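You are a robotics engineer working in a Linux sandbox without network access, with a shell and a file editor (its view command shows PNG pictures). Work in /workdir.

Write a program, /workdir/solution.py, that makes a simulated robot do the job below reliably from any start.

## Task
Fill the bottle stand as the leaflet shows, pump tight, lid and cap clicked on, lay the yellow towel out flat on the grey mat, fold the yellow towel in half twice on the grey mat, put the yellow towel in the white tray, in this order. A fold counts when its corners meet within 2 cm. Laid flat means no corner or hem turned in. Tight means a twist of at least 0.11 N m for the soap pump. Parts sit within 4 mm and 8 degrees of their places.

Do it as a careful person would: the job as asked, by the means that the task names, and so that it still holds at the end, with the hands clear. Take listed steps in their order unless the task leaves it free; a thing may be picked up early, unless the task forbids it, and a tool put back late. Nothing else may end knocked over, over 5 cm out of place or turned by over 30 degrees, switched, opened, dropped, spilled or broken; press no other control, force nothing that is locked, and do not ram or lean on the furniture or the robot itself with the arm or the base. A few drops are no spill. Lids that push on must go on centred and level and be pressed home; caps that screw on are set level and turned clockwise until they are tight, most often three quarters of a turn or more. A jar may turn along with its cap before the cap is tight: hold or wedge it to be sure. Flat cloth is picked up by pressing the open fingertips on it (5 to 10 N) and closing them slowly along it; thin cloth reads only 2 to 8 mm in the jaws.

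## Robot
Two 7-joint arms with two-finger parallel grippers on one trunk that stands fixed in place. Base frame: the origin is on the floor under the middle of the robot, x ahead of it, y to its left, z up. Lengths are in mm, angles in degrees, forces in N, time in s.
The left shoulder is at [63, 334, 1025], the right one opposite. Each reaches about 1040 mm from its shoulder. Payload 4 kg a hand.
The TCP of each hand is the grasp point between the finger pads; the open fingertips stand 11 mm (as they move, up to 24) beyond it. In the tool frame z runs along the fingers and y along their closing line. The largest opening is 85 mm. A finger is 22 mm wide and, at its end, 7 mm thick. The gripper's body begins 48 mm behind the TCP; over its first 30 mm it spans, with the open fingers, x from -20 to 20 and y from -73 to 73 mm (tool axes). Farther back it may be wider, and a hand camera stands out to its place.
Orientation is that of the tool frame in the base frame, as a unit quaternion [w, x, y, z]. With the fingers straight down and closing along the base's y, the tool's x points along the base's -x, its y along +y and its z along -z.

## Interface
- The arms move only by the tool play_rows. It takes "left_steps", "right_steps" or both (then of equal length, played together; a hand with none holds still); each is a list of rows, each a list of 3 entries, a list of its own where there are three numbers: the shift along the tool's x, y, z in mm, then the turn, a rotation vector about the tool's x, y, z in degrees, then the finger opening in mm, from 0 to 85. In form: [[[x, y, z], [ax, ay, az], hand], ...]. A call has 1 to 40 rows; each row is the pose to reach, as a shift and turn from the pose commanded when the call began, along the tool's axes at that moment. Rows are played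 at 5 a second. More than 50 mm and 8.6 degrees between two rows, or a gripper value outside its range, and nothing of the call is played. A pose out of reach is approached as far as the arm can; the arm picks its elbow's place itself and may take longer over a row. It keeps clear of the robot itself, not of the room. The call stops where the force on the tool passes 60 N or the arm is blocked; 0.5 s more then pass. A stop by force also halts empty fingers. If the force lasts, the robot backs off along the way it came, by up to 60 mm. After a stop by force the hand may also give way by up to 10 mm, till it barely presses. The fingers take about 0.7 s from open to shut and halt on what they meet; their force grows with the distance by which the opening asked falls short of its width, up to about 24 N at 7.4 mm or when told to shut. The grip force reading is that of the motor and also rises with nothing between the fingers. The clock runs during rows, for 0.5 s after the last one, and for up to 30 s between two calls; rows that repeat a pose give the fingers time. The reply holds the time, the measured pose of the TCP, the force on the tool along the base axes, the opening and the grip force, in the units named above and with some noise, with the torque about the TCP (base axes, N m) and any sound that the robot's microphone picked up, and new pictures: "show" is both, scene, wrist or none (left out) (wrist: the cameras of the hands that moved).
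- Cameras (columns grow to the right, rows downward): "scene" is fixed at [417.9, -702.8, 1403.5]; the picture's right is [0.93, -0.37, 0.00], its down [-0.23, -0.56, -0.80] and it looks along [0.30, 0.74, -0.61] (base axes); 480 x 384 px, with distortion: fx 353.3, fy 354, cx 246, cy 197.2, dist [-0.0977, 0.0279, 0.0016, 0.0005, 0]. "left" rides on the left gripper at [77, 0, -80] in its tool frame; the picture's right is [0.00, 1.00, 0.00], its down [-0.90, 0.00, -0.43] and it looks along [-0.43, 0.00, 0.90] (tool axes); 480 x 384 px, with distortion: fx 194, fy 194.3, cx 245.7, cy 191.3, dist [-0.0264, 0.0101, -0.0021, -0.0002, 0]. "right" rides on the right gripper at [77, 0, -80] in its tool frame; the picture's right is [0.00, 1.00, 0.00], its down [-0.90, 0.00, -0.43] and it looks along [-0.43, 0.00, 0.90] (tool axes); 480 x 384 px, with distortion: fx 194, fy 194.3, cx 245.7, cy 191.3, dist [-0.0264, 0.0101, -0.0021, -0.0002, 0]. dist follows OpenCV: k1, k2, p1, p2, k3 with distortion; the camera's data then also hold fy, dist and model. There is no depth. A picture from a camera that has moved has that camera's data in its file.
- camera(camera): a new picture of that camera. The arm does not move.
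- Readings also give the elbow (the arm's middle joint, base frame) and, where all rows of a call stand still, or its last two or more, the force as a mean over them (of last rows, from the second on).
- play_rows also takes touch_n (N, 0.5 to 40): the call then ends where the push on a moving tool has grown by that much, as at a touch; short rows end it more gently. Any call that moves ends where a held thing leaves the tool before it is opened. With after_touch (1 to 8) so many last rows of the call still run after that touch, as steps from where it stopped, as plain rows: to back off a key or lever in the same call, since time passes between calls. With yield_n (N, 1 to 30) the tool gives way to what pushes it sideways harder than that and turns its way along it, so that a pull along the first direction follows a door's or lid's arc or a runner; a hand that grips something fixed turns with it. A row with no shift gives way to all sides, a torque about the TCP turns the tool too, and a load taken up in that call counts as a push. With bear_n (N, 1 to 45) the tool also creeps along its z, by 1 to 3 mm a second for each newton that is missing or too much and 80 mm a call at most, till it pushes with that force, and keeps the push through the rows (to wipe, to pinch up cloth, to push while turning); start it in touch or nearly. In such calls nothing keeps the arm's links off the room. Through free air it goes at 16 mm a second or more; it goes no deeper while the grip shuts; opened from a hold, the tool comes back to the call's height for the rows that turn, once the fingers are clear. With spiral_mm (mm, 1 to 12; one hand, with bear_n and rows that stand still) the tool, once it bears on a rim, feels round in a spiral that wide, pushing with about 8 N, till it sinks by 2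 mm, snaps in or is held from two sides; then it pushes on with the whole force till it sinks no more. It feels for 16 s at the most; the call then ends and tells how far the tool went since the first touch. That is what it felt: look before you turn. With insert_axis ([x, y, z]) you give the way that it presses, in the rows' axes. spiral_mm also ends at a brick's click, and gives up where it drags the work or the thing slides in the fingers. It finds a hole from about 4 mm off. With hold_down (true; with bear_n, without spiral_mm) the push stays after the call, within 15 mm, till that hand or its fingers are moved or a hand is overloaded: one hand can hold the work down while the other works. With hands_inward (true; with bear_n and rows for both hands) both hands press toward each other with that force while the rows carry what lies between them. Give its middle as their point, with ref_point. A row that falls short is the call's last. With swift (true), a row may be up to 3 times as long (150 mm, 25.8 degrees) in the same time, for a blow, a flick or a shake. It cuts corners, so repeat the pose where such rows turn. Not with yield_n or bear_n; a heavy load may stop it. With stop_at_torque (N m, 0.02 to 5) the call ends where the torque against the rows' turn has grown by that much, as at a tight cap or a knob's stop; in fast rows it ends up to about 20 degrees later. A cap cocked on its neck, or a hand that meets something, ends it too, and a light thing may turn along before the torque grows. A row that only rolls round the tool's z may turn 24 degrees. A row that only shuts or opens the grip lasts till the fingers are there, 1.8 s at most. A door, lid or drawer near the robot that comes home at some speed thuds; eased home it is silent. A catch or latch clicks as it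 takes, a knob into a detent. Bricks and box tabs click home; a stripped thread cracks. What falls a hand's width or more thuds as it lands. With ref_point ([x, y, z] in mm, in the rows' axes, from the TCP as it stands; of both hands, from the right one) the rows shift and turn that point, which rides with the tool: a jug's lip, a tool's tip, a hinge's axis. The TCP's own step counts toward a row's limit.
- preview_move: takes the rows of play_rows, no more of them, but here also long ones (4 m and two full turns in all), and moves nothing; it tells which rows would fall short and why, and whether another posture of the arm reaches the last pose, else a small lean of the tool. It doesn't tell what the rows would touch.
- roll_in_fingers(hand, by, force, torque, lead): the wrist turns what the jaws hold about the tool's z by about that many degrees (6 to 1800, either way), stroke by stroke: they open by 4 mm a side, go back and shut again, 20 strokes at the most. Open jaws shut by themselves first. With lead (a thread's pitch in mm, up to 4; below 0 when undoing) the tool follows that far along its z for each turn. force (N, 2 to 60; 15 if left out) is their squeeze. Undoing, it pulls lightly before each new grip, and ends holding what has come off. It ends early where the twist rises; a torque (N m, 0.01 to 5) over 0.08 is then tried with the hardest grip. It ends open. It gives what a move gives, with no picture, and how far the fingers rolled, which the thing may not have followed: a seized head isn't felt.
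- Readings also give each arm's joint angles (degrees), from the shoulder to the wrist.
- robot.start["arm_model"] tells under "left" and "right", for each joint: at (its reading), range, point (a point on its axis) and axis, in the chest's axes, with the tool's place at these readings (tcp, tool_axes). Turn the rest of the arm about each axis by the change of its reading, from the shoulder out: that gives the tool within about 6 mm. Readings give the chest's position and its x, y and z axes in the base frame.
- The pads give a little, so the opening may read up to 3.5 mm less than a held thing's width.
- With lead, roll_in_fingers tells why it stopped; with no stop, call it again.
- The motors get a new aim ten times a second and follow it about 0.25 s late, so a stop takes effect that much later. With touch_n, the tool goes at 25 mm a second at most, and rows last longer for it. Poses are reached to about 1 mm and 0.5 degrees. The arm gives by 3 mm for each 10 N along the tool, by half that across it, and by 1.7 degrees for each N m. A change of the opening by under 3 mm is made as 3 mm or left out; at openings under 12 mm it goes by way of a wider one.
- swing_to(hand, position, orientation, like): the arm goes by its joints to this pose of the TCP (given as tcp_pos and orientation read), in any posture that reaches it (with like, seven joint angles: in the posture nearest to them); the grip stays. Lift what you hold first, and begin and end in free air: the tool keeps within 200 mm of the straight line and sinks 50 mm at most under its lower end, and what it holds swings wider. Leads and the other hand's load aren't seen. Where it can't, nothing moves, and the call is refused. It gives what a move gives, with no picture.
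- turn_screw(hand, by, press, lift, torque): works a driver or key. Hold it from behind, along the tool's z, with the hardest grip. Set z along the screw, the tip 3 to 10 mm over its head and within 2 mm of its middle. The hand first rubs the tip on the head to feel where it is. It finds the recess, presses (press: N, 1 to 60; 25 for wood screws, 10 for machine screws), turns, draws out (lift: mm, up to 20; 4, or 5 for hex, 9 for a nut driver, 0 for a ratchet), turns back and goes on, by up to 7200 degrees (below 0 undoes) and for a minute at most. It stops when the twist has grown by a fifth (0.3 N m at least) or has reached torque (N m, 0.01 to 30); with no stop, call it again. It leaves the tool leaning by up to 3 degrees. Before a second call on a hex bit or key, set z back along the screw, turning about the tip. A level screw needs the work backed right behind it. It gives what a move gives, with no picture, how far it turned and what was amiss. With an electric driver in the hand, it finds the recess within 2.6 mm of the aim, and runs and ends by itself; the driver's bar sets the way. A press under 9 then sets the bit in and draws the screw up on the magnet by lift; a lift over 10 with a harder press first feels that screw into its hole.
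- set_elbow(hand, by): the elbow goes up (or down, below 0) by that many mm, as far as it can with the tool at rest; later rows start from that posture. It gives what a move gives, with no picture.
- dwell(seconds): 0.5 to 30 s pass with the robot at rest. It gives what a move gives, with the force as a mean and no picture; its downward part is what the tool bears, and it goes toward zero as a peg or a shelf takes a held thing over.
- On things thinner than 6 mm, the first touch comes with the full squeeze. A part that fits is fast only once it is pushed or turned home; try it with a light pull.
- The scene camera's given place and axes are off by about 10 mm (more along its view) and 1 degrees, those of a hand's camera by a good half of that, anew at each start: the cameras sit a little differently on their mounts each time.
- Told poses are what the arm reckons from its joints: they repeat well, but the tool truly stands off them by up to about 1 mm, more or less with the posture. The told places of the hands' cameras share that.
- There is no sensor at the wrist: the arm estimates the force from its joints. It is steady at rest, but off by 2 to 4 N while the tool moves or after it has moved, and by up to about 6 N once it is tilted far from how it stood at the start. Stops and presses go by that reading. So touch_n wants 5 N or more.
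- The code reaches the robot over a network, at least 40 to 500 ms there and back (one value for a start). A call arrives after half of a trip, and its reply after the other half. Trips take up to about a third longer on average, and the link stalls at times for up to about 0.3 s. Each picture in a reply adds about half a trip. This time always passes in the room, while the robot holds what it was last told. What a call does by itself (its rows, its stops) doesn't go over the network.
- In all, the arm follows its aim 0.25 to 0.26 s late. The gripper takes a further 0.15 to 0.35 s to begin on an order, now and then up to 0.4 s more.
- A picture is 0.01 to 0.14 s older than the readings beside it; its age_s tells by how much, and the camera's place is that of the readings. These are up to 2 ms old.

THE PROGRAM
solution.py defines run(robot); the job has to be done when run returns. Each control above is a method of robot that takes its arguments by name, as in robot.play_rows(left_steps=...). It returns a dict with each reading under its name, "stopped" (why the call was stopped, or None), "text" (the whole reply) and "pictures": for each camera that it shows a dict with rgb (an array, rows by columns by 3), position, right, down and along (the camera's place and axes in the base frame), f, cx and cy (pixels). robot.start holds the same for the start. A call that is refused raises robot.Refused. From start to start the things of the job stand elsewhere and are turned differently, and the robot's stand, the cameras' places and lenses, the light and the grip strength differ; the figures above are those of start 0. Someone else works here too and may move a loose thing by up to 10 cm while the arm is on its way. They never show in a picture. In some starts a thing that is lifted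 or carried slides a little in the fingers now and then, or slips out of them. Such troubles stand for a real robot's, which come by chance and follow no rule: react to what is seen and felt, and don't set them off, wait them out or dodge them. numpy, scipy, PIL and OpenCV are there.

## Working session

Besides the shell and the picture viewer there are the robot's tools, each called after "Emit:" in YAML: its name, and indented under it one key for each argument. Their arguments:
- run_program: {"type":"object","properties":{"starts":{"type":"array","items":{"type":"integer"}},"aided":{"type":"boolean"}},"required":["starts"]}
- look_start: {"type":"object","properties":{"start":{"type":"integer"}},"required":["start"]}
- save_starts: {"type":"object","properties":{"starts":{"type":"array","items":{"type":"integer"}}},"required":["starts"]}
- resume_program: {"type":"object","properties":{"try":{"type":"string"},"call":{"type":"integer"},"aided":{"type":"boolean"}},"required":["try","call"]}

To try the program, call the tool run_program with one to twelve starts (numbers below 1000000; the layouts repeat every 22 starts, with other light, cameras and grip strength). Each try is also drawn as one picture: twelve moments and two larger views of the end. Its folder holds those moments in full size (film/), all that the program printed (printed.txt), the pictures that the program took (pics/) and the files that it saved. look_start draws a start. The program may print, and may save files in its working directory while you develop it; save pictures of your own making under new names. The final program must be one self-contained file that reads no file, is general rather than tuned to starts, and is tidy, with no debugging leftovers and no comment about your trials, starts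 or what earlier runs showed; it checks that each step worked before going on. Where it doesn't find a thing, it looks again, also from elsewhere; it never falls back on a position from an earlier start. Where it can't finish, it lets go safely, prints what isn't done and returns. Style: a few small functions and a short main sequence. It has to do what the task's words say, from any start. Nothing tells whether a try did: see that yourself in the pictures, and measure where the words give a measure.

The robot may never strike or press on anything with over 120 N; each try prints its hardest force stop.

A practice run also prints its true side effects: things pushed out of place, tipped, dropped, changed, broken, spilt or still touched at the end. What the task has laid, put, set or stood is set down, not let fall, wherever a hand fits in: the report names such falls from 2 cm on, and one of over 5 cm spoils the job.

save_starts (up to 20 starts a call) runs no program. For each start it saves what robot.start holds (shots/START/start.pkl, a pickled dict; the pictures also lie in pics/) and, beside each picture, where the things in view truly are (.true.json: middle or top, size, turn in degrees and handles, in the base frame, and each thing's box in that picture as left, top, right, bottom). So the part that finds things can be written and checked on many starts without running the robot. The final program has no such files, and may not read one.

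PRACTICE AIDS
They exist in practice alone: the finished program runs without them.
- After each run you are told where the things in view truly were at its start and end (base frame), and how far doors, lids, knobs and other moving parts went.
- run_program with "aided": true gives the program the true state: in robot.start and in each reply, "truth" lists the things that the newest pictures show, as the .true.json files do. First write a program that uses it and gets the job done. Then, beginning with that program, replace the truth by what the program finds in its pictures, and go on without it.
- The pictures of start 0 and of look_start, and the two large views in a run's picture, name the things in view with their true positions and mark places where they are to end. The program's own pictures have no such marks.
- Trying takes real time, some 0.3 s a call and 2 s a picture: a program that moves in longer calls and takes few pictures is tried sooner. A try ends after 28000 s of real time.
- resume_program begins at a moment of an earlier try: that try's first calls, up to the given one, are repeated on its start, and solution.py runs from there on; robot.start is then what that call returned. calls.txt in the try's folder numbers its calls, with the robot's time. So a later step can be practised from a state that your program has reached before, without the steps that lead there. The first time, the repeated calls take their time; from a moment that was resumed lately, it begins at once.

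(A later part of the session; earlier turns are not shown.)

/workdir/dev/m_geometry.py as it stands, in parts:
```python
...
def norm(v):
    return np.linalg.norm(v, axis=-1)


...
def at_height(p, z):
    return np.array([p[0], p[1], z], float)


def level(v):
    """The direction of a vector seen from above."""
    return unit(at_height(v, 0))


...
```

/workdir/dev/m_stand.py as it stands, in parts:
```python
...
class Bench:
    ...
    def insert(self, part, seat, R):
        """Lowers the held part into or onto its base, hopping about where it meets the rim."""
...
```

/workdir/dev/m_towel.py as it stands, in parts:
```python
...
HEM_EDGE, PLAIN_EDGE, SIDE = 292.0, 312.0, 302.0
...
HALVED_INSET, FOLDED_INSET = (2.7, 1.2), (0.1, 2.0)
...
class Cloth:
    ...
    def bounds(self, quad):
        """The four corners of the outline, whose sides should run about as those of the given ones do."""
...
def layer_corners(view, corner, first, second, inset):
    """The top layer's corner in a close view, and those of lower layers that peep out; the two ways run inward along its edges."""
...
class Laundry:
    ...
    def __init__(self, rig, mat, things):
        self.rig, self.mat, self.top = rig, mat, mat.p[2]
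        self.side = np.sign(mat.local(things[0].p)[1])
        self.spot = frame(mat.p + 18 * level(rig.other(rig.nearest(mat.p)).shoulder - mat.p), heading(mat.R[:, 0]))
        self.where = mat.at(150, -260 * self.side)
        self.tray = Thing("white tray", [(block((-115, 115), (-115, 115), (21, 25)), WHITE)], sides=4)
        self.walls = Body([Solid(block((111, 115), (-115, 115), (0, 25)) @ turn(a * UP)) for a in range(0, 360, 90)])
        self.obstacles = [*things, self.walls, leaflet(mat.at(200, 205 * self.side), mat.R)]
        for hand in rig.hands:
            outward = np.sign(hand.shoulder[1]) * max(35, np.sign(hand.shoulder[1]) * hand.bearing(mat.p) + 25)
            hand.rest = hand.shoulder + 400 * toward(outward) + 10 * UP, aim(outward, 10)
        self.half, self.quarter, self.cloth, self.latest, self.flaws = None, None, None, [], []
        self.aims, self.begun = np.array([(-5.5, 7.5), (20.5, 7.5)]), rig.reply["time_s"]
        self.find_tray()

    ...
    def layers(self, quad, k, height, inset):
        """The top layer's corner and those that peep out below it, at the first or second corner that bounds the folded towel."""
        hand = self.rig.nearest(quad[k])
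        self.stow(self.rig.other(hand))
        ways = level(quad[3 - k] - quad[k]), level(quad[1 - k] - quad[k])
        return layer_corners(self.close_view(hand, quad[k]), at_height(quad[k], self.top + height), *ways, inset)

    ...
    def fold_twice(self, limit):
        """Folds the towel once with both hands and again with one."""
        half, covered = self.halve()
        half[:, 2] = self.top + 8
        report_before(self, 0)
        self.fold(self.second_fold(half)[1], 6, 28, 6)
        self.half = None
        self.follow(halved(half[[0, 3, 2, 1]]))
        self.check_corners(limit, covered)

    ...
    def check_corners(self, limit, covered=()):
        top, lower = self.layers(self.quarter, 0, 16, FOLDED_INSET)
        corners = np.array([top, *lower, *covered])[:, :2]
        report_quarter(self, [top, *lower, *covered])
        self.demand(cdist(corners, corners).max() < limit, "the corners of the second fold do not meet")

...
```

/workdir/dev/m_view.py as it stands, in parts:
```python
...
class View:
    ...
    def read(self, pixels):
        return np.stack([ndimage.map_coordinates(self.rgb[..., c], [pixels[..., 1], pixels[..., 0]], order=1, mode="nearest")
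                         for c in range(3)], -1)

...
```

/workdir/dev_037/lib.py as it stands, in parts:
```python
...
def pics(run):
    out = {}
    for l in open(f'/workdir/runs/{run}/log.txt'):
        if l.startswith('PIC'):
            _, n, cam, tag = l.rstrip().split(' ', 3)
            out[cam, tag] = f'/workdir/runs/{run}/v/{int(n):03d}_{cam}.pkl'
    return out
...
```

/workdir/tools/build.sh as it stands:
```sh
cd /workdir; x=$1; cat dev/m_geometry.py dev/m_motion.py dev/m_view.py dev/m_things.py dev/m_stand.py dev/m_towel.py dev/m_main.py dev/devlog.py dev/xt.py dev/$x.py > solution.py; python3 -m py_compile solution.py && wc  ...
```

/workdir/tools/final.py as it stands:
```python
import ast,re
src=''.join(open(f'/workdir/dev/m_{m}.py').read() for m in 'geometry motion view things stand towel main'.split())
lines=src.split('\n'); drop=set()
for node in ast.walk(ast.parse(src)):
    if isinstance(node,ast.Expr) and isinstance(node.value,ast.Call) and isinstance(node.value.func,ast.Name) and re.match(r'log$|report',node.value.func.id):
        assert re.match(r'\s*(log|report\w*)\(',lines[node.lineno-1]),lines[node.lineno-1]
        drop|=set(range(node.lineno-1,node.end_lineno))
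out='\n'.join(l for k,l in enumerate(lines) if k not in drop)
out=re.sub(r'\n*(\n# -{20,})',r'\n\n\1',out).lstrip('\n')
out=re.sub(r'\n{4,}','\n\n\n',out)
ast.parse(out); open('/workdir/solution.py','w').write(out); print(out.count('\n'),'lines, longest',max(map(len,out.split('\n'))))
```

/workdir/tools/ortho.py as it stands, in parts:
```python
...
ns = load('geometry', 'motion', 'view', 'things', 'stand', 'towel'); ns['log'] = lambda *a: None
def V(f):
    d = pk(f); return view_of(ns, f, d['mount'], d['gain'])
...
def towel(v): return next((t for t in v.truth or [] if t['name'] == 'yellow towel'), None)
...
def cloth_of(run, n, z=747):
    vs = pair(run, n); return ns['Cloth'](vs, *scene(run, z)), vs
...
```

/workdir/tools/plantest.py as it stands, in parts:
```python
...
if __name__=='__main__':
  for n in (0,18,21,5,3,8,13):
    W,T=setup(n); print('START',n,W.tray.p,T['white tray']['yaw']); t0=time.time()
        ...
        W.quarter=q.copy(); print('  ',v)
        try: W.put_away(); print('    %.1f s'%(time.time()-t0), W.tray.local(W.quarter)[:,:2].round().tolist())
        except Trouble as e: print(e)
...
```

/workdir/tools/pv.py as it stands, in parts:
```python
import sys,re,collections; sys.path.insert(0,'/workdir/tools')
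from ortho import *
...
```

View /workdir/viz/bt2.png

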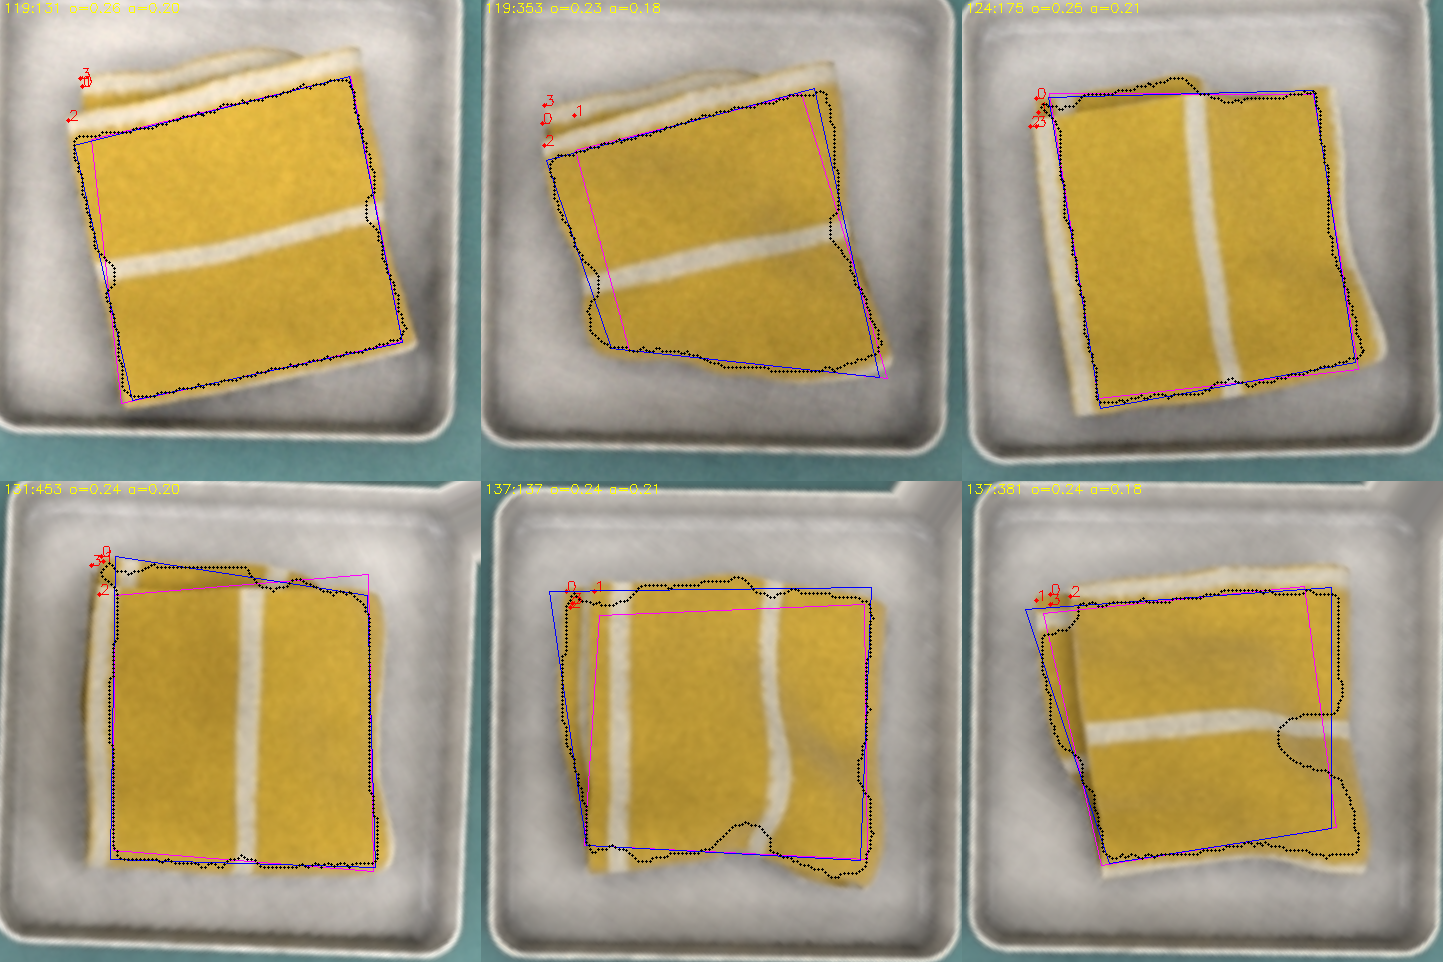

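```bash
cd /workdir; python3 - <<'E'
import json,re,glob
for f in sorted(glob.glob('runs/037_start*/log.txt')):
    for l in open(f):
        m=re.match(r'F([QST]) (\{.*)',l)
        if m:
            d=json.loads(m.group(2)); print(f[14:17],m.group(1),int(d['t']),'spread',d['spread'],'seen',d['seen'],[a for a in d['after']],'got',d['got'],'top',d['top'])
E
```

```text
111 Q 564 spread 19 seen 21 [[0, 0, 3], [2, 11, 9], [11, 4, 15], [-7, 10, 22]] got [[-8, 10], [12, 3], [-3, 5], [-1, 13]] top 785.0
111 Q 853 spread 17 seen 20 [[0, 0, 3], [0, 10, 10], [8, 2, 13], [-7, -6, 24]] got [[-9, -8], [9, 2], [9, 2], [-2, 2], [2, 8]] top 789.0
112 Q 486 spread 28 seen 24 [[0, 0, 3], [3, 1, 8], [28, -4, 11], [13, 3, 21]] got [[14, 1], [29, -6], [5, -3], [9, 0]] top 771.0
113 Q 204 spread 12 seen 13 [[0, 0, 3], [2, 3, 9], [6, -2, 17], [-6, -3, 26]] got [[-5, -2], [8, -2], [1, 3], [3, -2], [7, 2]] top 784.0
113 S 228 spread 14 seen None [[0, 0, 3], [3, 2, 9], [7, -3, 15], [-8, 0, 25]] got None top 780.0
113 T 268 spread 15 seen 15 [[0, 0, 3], [0, 0, 9], [5, -4, 16], [-10, -4, 23]] got [[-10, -4], [5, -6]] top 790.0
114 Q 886 spread 11 seen 15 [[0, 0, 3], [5, 6, 8], [7, 4, 14], [-4, 4, 21]] got [[-5, 4], [8, 4], [1, 0], [9, 6]] top 787.0
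114 S 909 spread 13 seen None [[0, 0, 3], [5, 7, 8], [7, 4, 14], [-6, 6, 20]] got None top 783.0
114 T 949 spread 16 seen 17 [[0, 0, 3], [3, 2, 9], [6, 0, 14], [-9, 6, 20]] got [[-10, 5], [6, 0]] top 780.0
116 Q 401 spread 18 seen 19 [[0, 0, 3], [6, 2, 9], [18, -2, 10], [3, 0, 21]] got [[3, 0], [19, -3], [0, -5], [9, 3]] top 786.0
116 S 424 spread 18 seen None [[0, 0, 3], [6, 2, 9], [18, -3, 10], [1, 2, 22]] got None top 783.0
116 T 459 spread 36 seen 13 [[0, 0, 3], [20, -3, 3], [35, -6, 3], [21, -4, 17]] got [[21, -4], [34, -6]] top 788.0
117 Q 486 spread 15 seen 18 [[0, 0, 3], [11, -1, 9], [15, 0, 14], [4, 6, 22]] got [[5, 9], [17, 1], [-1, 2], [9, 5]] top 786.0
117 Q 830 spread 15 seen 19 [[0, 0, 3], [5, 11, 8], [1, 12, 15], [-8, 3, 25]] got [[-9, 3], [7, 10], [7, 10], [1, 3], [8, 12]] top 786.0
119 Q 214 spread 16 seen 17 [[0, 0, 3], [4, -1, 9], [8, -1, 17], [-8, -1, 20]] got [[-6, 0], [11, -2], [-1, 0], [3, 2]] top 785.0
119 S 243 spread 19 seen None [[0, 0, 3], [4, -2, 9], [5, 0, 16], [-13, 5, 19]] got None top 783.0
119 T 282 spread 22 seen 21 [[0, 0, 3], [0, 0, 9], [4, 0, 15], [-16, 10, 18]] got [[-14, 8], [4, -2]] top 784.0
119 Q 740 spread 17 seen 15 [[0, 0, 3], [4, 15, 8], [12, 12, 16], [-1, 8, 22]] got [[1, 8], [15, 11], [6, 14], [2, 5], [9, 14]] top 786.0
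119 S 764 spread 17 seen None [[0, 0, 3], [5, 15, 8], [12, 12, 16], [-4, 11, 22]] got None top 784.0
119 T 799 spread 21 seen 18 [[0, 0, 3], [1, 16, 7], [9, 13, 13], [-10, 19, 18]] got [[-9, 17], [8, 12]] top 786.0
121 Q 257 spread 15 seen 23 [[0, 0, 3], [3, 2, 9], [11, 3, 14], [-4, 3, 23]] got [[-6, 3], [12, 3], [-12, 3], [-1, 2]] top 784.0
121 Q 536 spread 18 seen 15 [[0, 0, 3], [11, 2, 9], [16, 9, 14], [6, 4, 22]] got [[5, 3], [17, 10], [17, 10], [5, 0], [15, 2]] top 787.0
121 S 559 spread 18 seen None [[0, 0, 3], [11, 2, 9], [16, 8, 13], [5, 5, 22]] got None top 783.0
121 T 593 spread 16 seen 44 [[0, 0, 3], [8, -5, 9], [9, 4, 13], [-5, 3, 20]] got [[-4, 4], [10, 3], [-34, 5]] top 783.0
124 Q 385 spread 19 seen 15 [[0, 0, 3], [7, 1, 9], [19, -3, 14], [8, -4, 24]] got [[8, -3], [19, -3], [4, -6], [11, 0]] top 778.0
124 S 410 spread 18 seen None [[0, 0, 3], [8, 1, 9], [18, -3, 14], [6, -2, 24]] got None top 777.0
124 T 446 spread 14 seen 15 [[0, 0, 3], [6, -5, 8], [13, -5, 14], [0, -3, 22]] got [[-1, -1], [13, -6]] top 783.0
131 Q 910 spread 15 seen 18 [[0, 0, 4], [9, 2, 10], [8, -1, 16], [-6, -1, 21]] got [[-7, 0], [11, -1], [-2, -6], [10, -1]] top 778.0
131 S 930 spread 15 seen None [[0, 0, 5], [9, 2, 10], [8, -2, 16], [-5, -5, 22]] got None top 777.0
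131 T 967 spread 19 seen 17 [[0, 0, 6], [5, -5, 10], [2, -6, 15], [-14, -4, 22]] got [[-13, -4], [4, -6], [-5, 0]] top 786.0
137 Q 242 spread 15 seen 13 [[0, 0, 3], [10, -3, 8], [15, 1, 13], [10, -3, 20]] got [[10, 0], [15, 1], [2, 0], [14, -4]] top 783.0
137 S 268 spread 15 seen None [[0, 0, 3], [10, -3, 8], [15, 0, 13], [9, -3, 20]] got None top 783.0
137 T 299 spread 14 seen 14 [[0, 0, 3], [-1, 2, 8], [2, 8, 13], [-12, 8, 19]] got [[-11, 8], [3, 9]] top 785.0
137 Q 800 spread 14 seen 15 [[0, 0, 3], [4, 3, 8], [14, -3, 14], [2, -8, 21]] got [[1, -6], [15, -3], [12, -1], [3, -4], [7, 4]] top 774.0
137 S 821 spread 14 seen None [[0, 0, 3], [3, 2, 8], [13, -4, 14], [2, -8, 21]] got None top 774.0
137 T 852 spread 17 seen 18 [[0, 0, 3], [-1, 5, 8], [7, 3, 15], [-10, 3, 20]] got [[-11, 5], [7, 4]] top 787.0
```

```bash
cd /workdir; cat > /tmp/sp.py <<'E'
import sys,json,re; sys.path.insert(0,'/workdir/tools')
from ortho import *
globals().update({k:v for k,v in ns.items() if k not in ('V',)})
for run in sorted(glob.glob('runs/03[567]_start*')):
    run=run.split('/')[1]; last=None
    for l in open(f'runs/{run}/log.txt'):
        if l.startswith('SEEN'): last=int(l.split()[1])
        m=re.match(r'F([1QT]) (\{.*)',l)
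        if m and last:
            d=json.loads(m.group(2))
            if m.group(1)=='1': E=np.linalg.norm(np.subtract(d['before'][0],d['before'][1])); continue
            if 'quad' not in d or not d.get('pics'): continue
            try:
                q=np.array(d['quad']); cl,vs=cloth_of(run,last,758); q=cl.bounds(q)
                cv=V(glob.glob(f"runs/{run}/v/{d['pics'][-1]:03d}_*.pkl")[0])
                top,low=layer_corners(cv,at_height(q[0],760),level(q[3]-q[0]),level(q[1]-q[0]),FOLDED_INSET)
                L=[norm(layer_corners(v,at_height(q[3],756),level(q[0]-q[3]),level(q[2]-q[3]),(0,0))[0][:2]-top[:2]) for v in vs+[cv]]
            except Exception as e: print(run,m.group(1),repr(e)); continue
            a=np.array(d['after']); Eh=312 if E>300 else 292
            print(run[:3],run[-3:],m.group(1),'E %.0f'%E,'L',np.round(L),'true top-bottom',a[3,0],'inferred',np.round(2*np.array(L)-Eh+11),'spread',d['spread'])
E
timeout 550 python3 /tmp/sp.py
```

```text
035 t10 Q E 316 L [159. 161. 163.] true top-bottom 6 inferred [17. 21. 26.] spread 17
035 t10 T E 316 L [148. 146. 149.] true top-bottom -9 inferred [-5. -9. -4.] spread 14
035 t16 Q E 299 L [150. 152. 153.] true top-bottom -9 inferred [19. 22. 24.] spread 17
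035 t16 T E 299 L [129. 128. 131.] true top-bottom -17 inferred [-24. -26. -18.] spread 21
035 t18 Q E 291 L [152. 152. 155.] true top-bottom 6 inferred [24. 22. 29.] spread 16
035 t18 T E 291 L [146. 144. 149.] true top-bottom -2 inferred [11.  8. 18.] spread 19
035 t25 Q E 296 L [140. 141. 142.] true top-bottom -11 inferred [-2.  1.  3.] spread 25
035 t25 T E 296 L [133. 133. 136.] true top-bottom -26 inferred [-14. -15.  -9.] spread 29
035 rt3 Q E 313 L [155. 157. 163.] true top-bottom 3 inferred [ 9. 14. 24.] spread 21
035 rt3 T E 313 L [152. 149. 163.] true top-bottom 8 inferred [ 3. -3. 25.] spread 28
035 t32 Q E 311 L [151. 151. 155.] true top-bottom -6 inferred [ 1.  0. 10.] spread 17
035 t32 T E 311 L [132. 130. 137.] true top-bottom -11 inferred [-38. -41. -27.] spread 16
035 t35 Q E 309 L [154. 153. 151.] true top-bottom -4 inferred [8. 5. 2.] spread 12
035 t35 T E 309 L [156. 156. 158.] true top-bottom 2 inferred [12. 10. 16.] spread 13
035 rt5 Q E 317 L [152. 152. 154.] true top-bottom -7 inferred [3. 2. 8.] spread 15
035 rt5 T E 317 L [137. 135.  nan] true top-bottom -9 inferred [-28. -30.  nan] spread 17
035 rt8 Q E 292 L [142. 144. 148.] true top-bottom -8 inferred [ 4.  7. 14.] spread 16
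035 rt8 T E 292 L [140. 139. 144.] true top-bottom -9 inferred [-1. -4.  8.] spread 19
036 100 Q E 312 L [159. 161. 163.] true top-bottom 5 inferred [18. 21. 24.] spread 22
036 100 T E 312 L [118. 116. 124.] true top-bottom 0 inferred [-66. -69. -54.] spread 20
036 102 Q E 313 L [157. 157. 156.] true top-bottom -3 inferred [12. 13. 11.] spread 25
036 102 T E 313 L [116. 114. 122.] true top-bottom -3 inferred [-70. -73. -57.] spread 25
036 103 Q E 314 L [157. 157. 157.] true top-bottom 0 inferred [13. 13. 13.] spread 17
036 103 T E 314 L [140. 140.  nan] true top-bottom 31 inferred [-21. -22.  nan] spread 44
036 107 Q E 312 L [149. 149. 151.] true top-bottom -9 inferred [-3. -3.  1.] spread 16
036 107 T E 312 L [124. 123. 129.] true top-bottom 29 inferred [-53. -54. -43.] spread 40
036 108 Q E 311 L [162. 162. 164.] true top-bottom 6 inferred [24. 23. 28.] spread 22
036 110 Q E 313 L [151. 151. 151.] true top-bottom -7 inferred [2. 1. 2.] spread 13
036 110 T E 313 L [125. 124. 130.] true top-bottom 23 inferred [-51. -52. -41.] spread 35
036 115 Q E 317 L [158. 157. 158.] true top-bottom 0 inferred [15. 14. 15.] spread 16
037 111 Q E 312 L [147. 147. 152.] true top-bottom -7 inferred [-8. -6.  3.] spread 19
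037 111 Q E 315 L [149. 150. 156.] true top-bottom -7 inferred [-3. -2. 11.] spread 17
037 112 Q E 292 L [153. 154. 155.] true top-bottom 13 inferred [24. 27. 29.] spread 28
037 113 Q E 312 L [154. 154. 152.] true top-bottom -6 inferred [8. 7. 4.] spread 12
037 113 T E 312 L [125. 124. 131.] true top-bottom -10 inferred [-52. -54. -39.] spread 15
037 114 Q E 317 L [155. 154. 154.] true top-bottom -4 inferred [8. 7. 7.] spread 11
037 114 T E 317 L [149. 148. 148.] true top-bottom -9 inferred [-3. -5. -5.] spread 16
037 116 Q E 305 L [158. 161. 164.] true top-bottom 3 inferred [14. 21. 27.] spread 18
037 116 T E 305 L [161. 164. 172.] true top-bottom 21 inferred [21. 27. 42.] spread 36
037 117 Q E 309 L [160. 160. 160.] true top-bottom 4 inferred [18. 19. 18.] spread 15
037 117 Q E 314 L [151. 153. 155.] true top-bottom -8 inferred [ 0.  4. 10.] spread 15
037 119 Q E 307 L [151. 151. 151.] true top-bottom -8 inferred [0. 0. 0.] spread 16
037 119 T E 307 L [152. 152. 150.] true top-bottom -16 inferred [ 3.  4. -2.] spread 22
037 119 Q E 314 L [158. 159. 159.] true top-bottom -1 inferred [16. 17. 17.] spread 17
037 119 T E 314 L [110. 109. 110.] true top-bottom -10 inferred [-81. -84. -80.] spread 21
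037 121 Q E 305 L [154. 155. 154.] true top-bottom -4 inferred [6. 9. 7.] spread 15
037 121 Q E 315 L [159. 159. 161.] true top-bottom 6 inferred [18. 18. 22.] spread 18
037 121 T E 315 L [139. 138. 141.] true top-bottom -5 inferred [-24. -25. -18.] spread 16
037 124 Q E 297 L [151. 153. 158.] true top-bottom 8 inferred [20. 24. 35.] spread 19
037 124 T E 297 L [146. 145. 150.] true top-bottom 0 inferred [11.  9. 18.] spread 14
037 131 Q E 288 L [142. 142. 143.] true top-bottom -6 inferred [3. 3. 6.] spread 15
037 131 T E 288 L [139. 136. 140.] true top-bottom -14 inferred [-3. -9. -1.] spread 19
037 137 Q E 316 L [164. 163. 170.] true top-bottom 10 inferred [27. 25. 38.] spread 15
037 137 T E 316 L [149. 150. 149.] true top-bottom -12 inferred [-4. -1. -3.] spread 14
037 137 Q E 297 L [147. 146. 151.] true top-bottom 2 inferred [13. 11. 22.] spread 14
037 137 T E 297 L [140. 139. 143.] true top-bottom -10 inferred [-2. -4.  6.] spread 17sol:1363: SmallSampleWarning: One or more sample arguments is too small; all returned values will be NaN. See documentation for sample size requirements.
numpy/_core/fromnumeric.py:3860: RuntimeWarning: Mean of empty slice.
  return _methods._mean(a, axis=axis, dtype=dtype,
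numpy/_core/_methods.py:144: RuntimeWarning: invalid value encountered in scalar divide
  ret = ret.dtype.type(ret / rcount)
```

```bash
cd /workdir; python3 - <<'E'
s=open('/tmp/sp.py').read()
s=s.replace("L=[norm(layer_corners(v,at_height(q[3],756),level(q[0]-q[3]),level(q[2]-q[3]),(0,0))[0][:2]-top[:2]) for v in vs+[cv]]",
"way=level(q[0]-q[3]); L=[max((top-p)@way for p in [t,*lo]) for t,lo in (layer_corners(v,at_height(q[3],754),way,level(q[2]-q[3]),(0,0)) for v in vs)]; peep=max((p-top)@way for p in [top,*low])")
s=s.replace("'inferred',np.round(2*np.array(L)-Eh+11)","'inferred',np.round(2*np.array(L)-Eh),'reach',round(peep+2*min(L)-Eh),'true',a[:,0].max()").replace("[1QT]","[1T]")
open('/tmp/sp2.py','w').write(s)
E
timeout 550 python3 /tmp/sp2.py 2>/dev/null
```

```text
035 t10 T E 316 L [156. 152.] true top-bottom -9 inferred [ 0. -8.] reach 6 true 5 spread 14
035 t16 T E 299 L [129. 127.] true top-bottom -17 inferred [-35. -38.] reach -24 true 3 spread 21
035 t18 T E 291 L [145. 143.] true top-bottom -2 inferred [-1. -5.] reach 11 true 15 spread 19
035 t25 T E 296 L [133. 132.] true top-bottom -26 inferred [-27. -28.] reach 0 true 3 spread 29
035 rt3 T E 313 L [152. 149.] true top-bottom 8 inferred [ -7. -14.] reach 0 true 21 spread 28
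035 t32 T E 311 L [132. 129.] true top-bottom -11 inferred [-49. -54.] reach -37 true 4 spread 16
035 t35 T E 309 L [156. 155.] true top-bottom 2 inferred [-0. -1.] reach 9 true 13 spread 13
035 rt5 T E 317 L [138. 136.] true top-bottom -9 inferred [-37. -41.] reach -30 true 7 spread 17
035 rt8 T E 292 L [140. 138.] true top-bottom -9 inferred [-12. -16.] reach 3 true 9 spread 19
036 100 T E 312 L [118. 115.] true top-bottom 0 inferred [-77. -81.] reach -68 true 14 spread 20
036 102 T E 313 L [115. 114.] true top-bottom -3 inferred [-82. -84.] reach -72 true 8 spread 25
036 103 T E 314 L [144. 143.] true top-bottom 31 inferred [-24. -26.] reach -12 true 44 spread 44
036 107 T E 312 L [124. 122.] true top-bottom 29 inferred [-65. -68.] reach -58 true 40 spread 40
036 110 T E 313 L [124. 124.] true top-bottom 23 inferred [-63. -65.] reach -57 true 35 spread 35
037 113 T E 312 L [124. 122.] true top-bottom -10 inferred [-64. -67.] reach -53 true 5 spread 15
037 114 T E 317 L [149. 149.] true top-bottom -9 inferred [-15. -15.] reach 1 true 6 spread 16
037 116 T E 305 L [162. 164.] true top-bottom 21 inferred [11. 16.] reach 24 true 35 spread 36
037 119 T E 307 L [152. 152.] true top-bottom -16 inferred [-8. -8.] reach 9 true 4 spread 22
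037 119 T E 314 L [109. 107.] true top-bottom -10 inferred [-93. -98.] reach -81 true 9 spread 21
037 121 T E 315 L [138. 137.] true top-bottom -5 inferred [-36. -38.] reach -23 true 9 spread 16
037 124 T E 297 L [146. 145.] true top-bottom 0 inferred [-1. -2.] reach 12 true 13 spread 14
037 131 T E 288 L [139. 135.] true top-bottom -14 inferred [-14. -21.] reach -4 true 5 spread 19
037 137 T E 316 L [149. 150.] true top-bottom -12 inferred [-14. -12.] reach 1 true 2 spread 14
037 137 T E 297 L [140. 138.] true top-bottom -10 inferred [-12. -15.] reach 3 true 7 spread 17
```

```bash
cd /workdir; python3 - <<'E'
import json,re,glob
rows=[]
for f in sorted(glob.glob('runs/03[4567]_start*/log.txt')):
    for l in open(f):
        m=re.match(r'F([T]) (\{.*)',l)
        if m:
            d=json.loads(m.group(2)); a=d['after']; rows.append((max(p[0] for p in a),f[5:8],f[14:17],d['spread'],d.get('seen'),a))
for r in sorted(rows): print(*r)
E
```

```text
0 034 8/l 47 12 [[0, 0, 3], [-13, 45, 3], [-8, 41, 18], [-19, 38, 24]]
2 037 137 14 14 [[0, 0, 3], [-1, 2, 8], [2, 8, 13], [-12, 8, 19]]
3 034 54/ 13 14 [[0, 0, 3], [3, 0, 9], [3, 6, 13], [-9, 4, 22]]
3 035 16/ 21 23 [[0, 0, 4], [2, -9, 9], [3, -6, 14], [-17, 1, 18]]
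3 035 25/ 29 78 [[0, 0, 3], [3, 6, 15], [3, 1, 22], [-26, 2, 25]]
4 035 32/ 16 20 [[0, 0, 3], [-7, 11, 8], [4, 5, 12], [-11, 12, 21]]
4 037 119 22 21 [[0, 0, 3], [0, 0, 9], [4, 0, 15], [-16, 10, 18]]
5 034 32/ 16 19 [[0, 0, 3], [-4, -3, 9], [5, 6, 10], [-11, 10, 22]]
5 035 10/ 14 16 [[0, 0, 3], [-6, -3, 9], [5, 3, 14], [-9, 7, 21]]
5 037 113 15 15 [[0, 0, 3], [0, 0, 9], [5, -4, 16], [-10, -4, 23]]
5 037 131 19 17 [[0, 0, 6], [5, -5, 10], [2, -6, 15], [-14, -4, 22]]
6 037 114 16 17 [[0, 0, 3], [3, 2, 9], [6, 0, 14], [-9, 6, 20]]
7 035 5/l 17 16 [[0, 0, 4], [7, -7, 9], [5, -6, 16], [-9, -7, 21]]
7 037 137 17 18 [[0, 0, 3], [-1, 5, 8], [7, 3, 15], [-10, 3, 20]]
8 036 102 25 13 [[0, 0, 3], [6, 10, 7], [8, 23, 4], [-3, 20, 17]]
9 035 8/l 19 21 [[0, 0, 4], [4, -7, 10], [9, -4, 18], [-9, 1, 24]]
9 037 119 21 18 [[0, 0, 3], [1, 16, 7], [9, 13, 13], [-10, 19, 18]]
9 037 121 16 44 [[0, 0, 3], [8, -5, 9], [9, 4, 13], [-5, 3, 20]]
10 034 3/l 29 13 [[0, 0, 2], [7, 28, 4], [10, 24, 10], [-4, 21, 28]]
12 034 13/ 18 12 [[0, 0, 5], [5, 0, 11], [12, -7, 13], [-5, -5, 25]]
13 035 35/ 13 13 [[0, 0, 3], [6, -3, 9], [13, 0, 15], [2, -1, 21]]
13 037 124 14 15 [[0, 0, 3], [6, -5, 8], [13, -5, 14], [0, -3, 22]]
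14 036 100 20 16 [[0, 0, 3], [6, 5, 8], [14, 14, 12], [0, 12, 21]]
15 035 18/ 19 21 [[0, 0, 3], [15, -10, 7], [5, -3, 14], [-2, 0, 22]]
21 035 3/l 28 19 [[0, 0, 3], [-6, 2, 8], [21, -7, 4], [8, -2, 20]]
35 036 110 35 12 [[0, 0, 3], [28, -5, 6], [35, -5, 10], [23, -7, 27]]
35 037 116 36 13 [[0, 0, 3], [20, -3, 3], [35, -6, 3], [21, -4, 17]]
40 036 107 40 13 [[0, 0, 3], [34, -8, 4], [40, -6, 9], [29, -10, 28]]
44 036 103 44 16 [[0, 0, 3], [42, -8, 3], [44, -6, 8], [31, 0, 18]]
```

```bash
cd /workdir; python3 - <<'E'
def sub(f,a,b,n=1):
    s=open(f).read(); assert s.count(a)==1,(f,a,s.count(a)); open(f,'w').write(s.replace(a,b))
t='dev/m_towel.py'
sub(t,'''        top, lower = self.layers(self.quarter, 0, 16, FOLDED_INSET)
''','''        """Makes sure that the corners meet. Where it is not known, the bottom layer has the length that the top one leaves."""
        top, lower = self.layers(self.quarter, 0, 16, FOLDED_INSET)
        if not covered:
            way = level(self.quarter[0] - self.quarter[3])
            reach = (top - self.layers(self.quarter, 3, 10, (0, 0))[0]) @ way
            covered = [top - max(0, 2 * reach - self.span) * way]
''')
sub(t,'''        half[:, 2] = self.top + 8
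''','''        half[:, 2] = self.top + 8
        self.span = norm(half[1] - half[0])
''')
sub(t,'''        self.half, self.quarter, self.cloth, self.latest, self.flaws = None, None, None, [], []
''','''        self.half, self.quarter, self.cloth, self.span, self.latest, self.flaws = None, None, None, SIDE, [], []
''')
sub(t,'''at the first or second corner that bounds the folded towel."""''','''at one of the corners that bound the folded towel."""''')
E
python3 tools/final.py; python3 -m py_compile solution.py; sed -i 's/W.put_away(); print/W.put_away(); W.check_corners(20); print/; s/for n in (0,18,21,5,3,8,13)/for n in (0,21)/' tools/plantest.py; timeout 500 python3 tools/plantest.py 2>&1 | cut -c1-150 | grep -v PLAN; cp -r dev dev_038; cp solution.py dev_038/solution_final.py; grep -n "log(\|report" solution.py | grep -v "np.log"
```

```text
2029 lines, longest 138
START 0 [ 632. -280.  740.] -87.0
   chir -1.0 [[132.0, -170.0], [-15.0, -166.0], [-15.0, -10.0], [132.0, -12.0]]
   C
    6.0 s [[-86.0, 67.0], [60.0, 88.0], [86.0, -66.0], [-59.0, -89.0]]
START 21 [ 197. -708.  740.] -137.0
   chir -1.0 [[-167.0, -152.0], [-163.0, 5.0], [-17.0, 5.0], [-19.0, -151.0]]
   C
    7.3 s [[-84.0, 70.0], [74.0, 76.0], [83.0, -69.0], [-73.0, -77.0]]
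```

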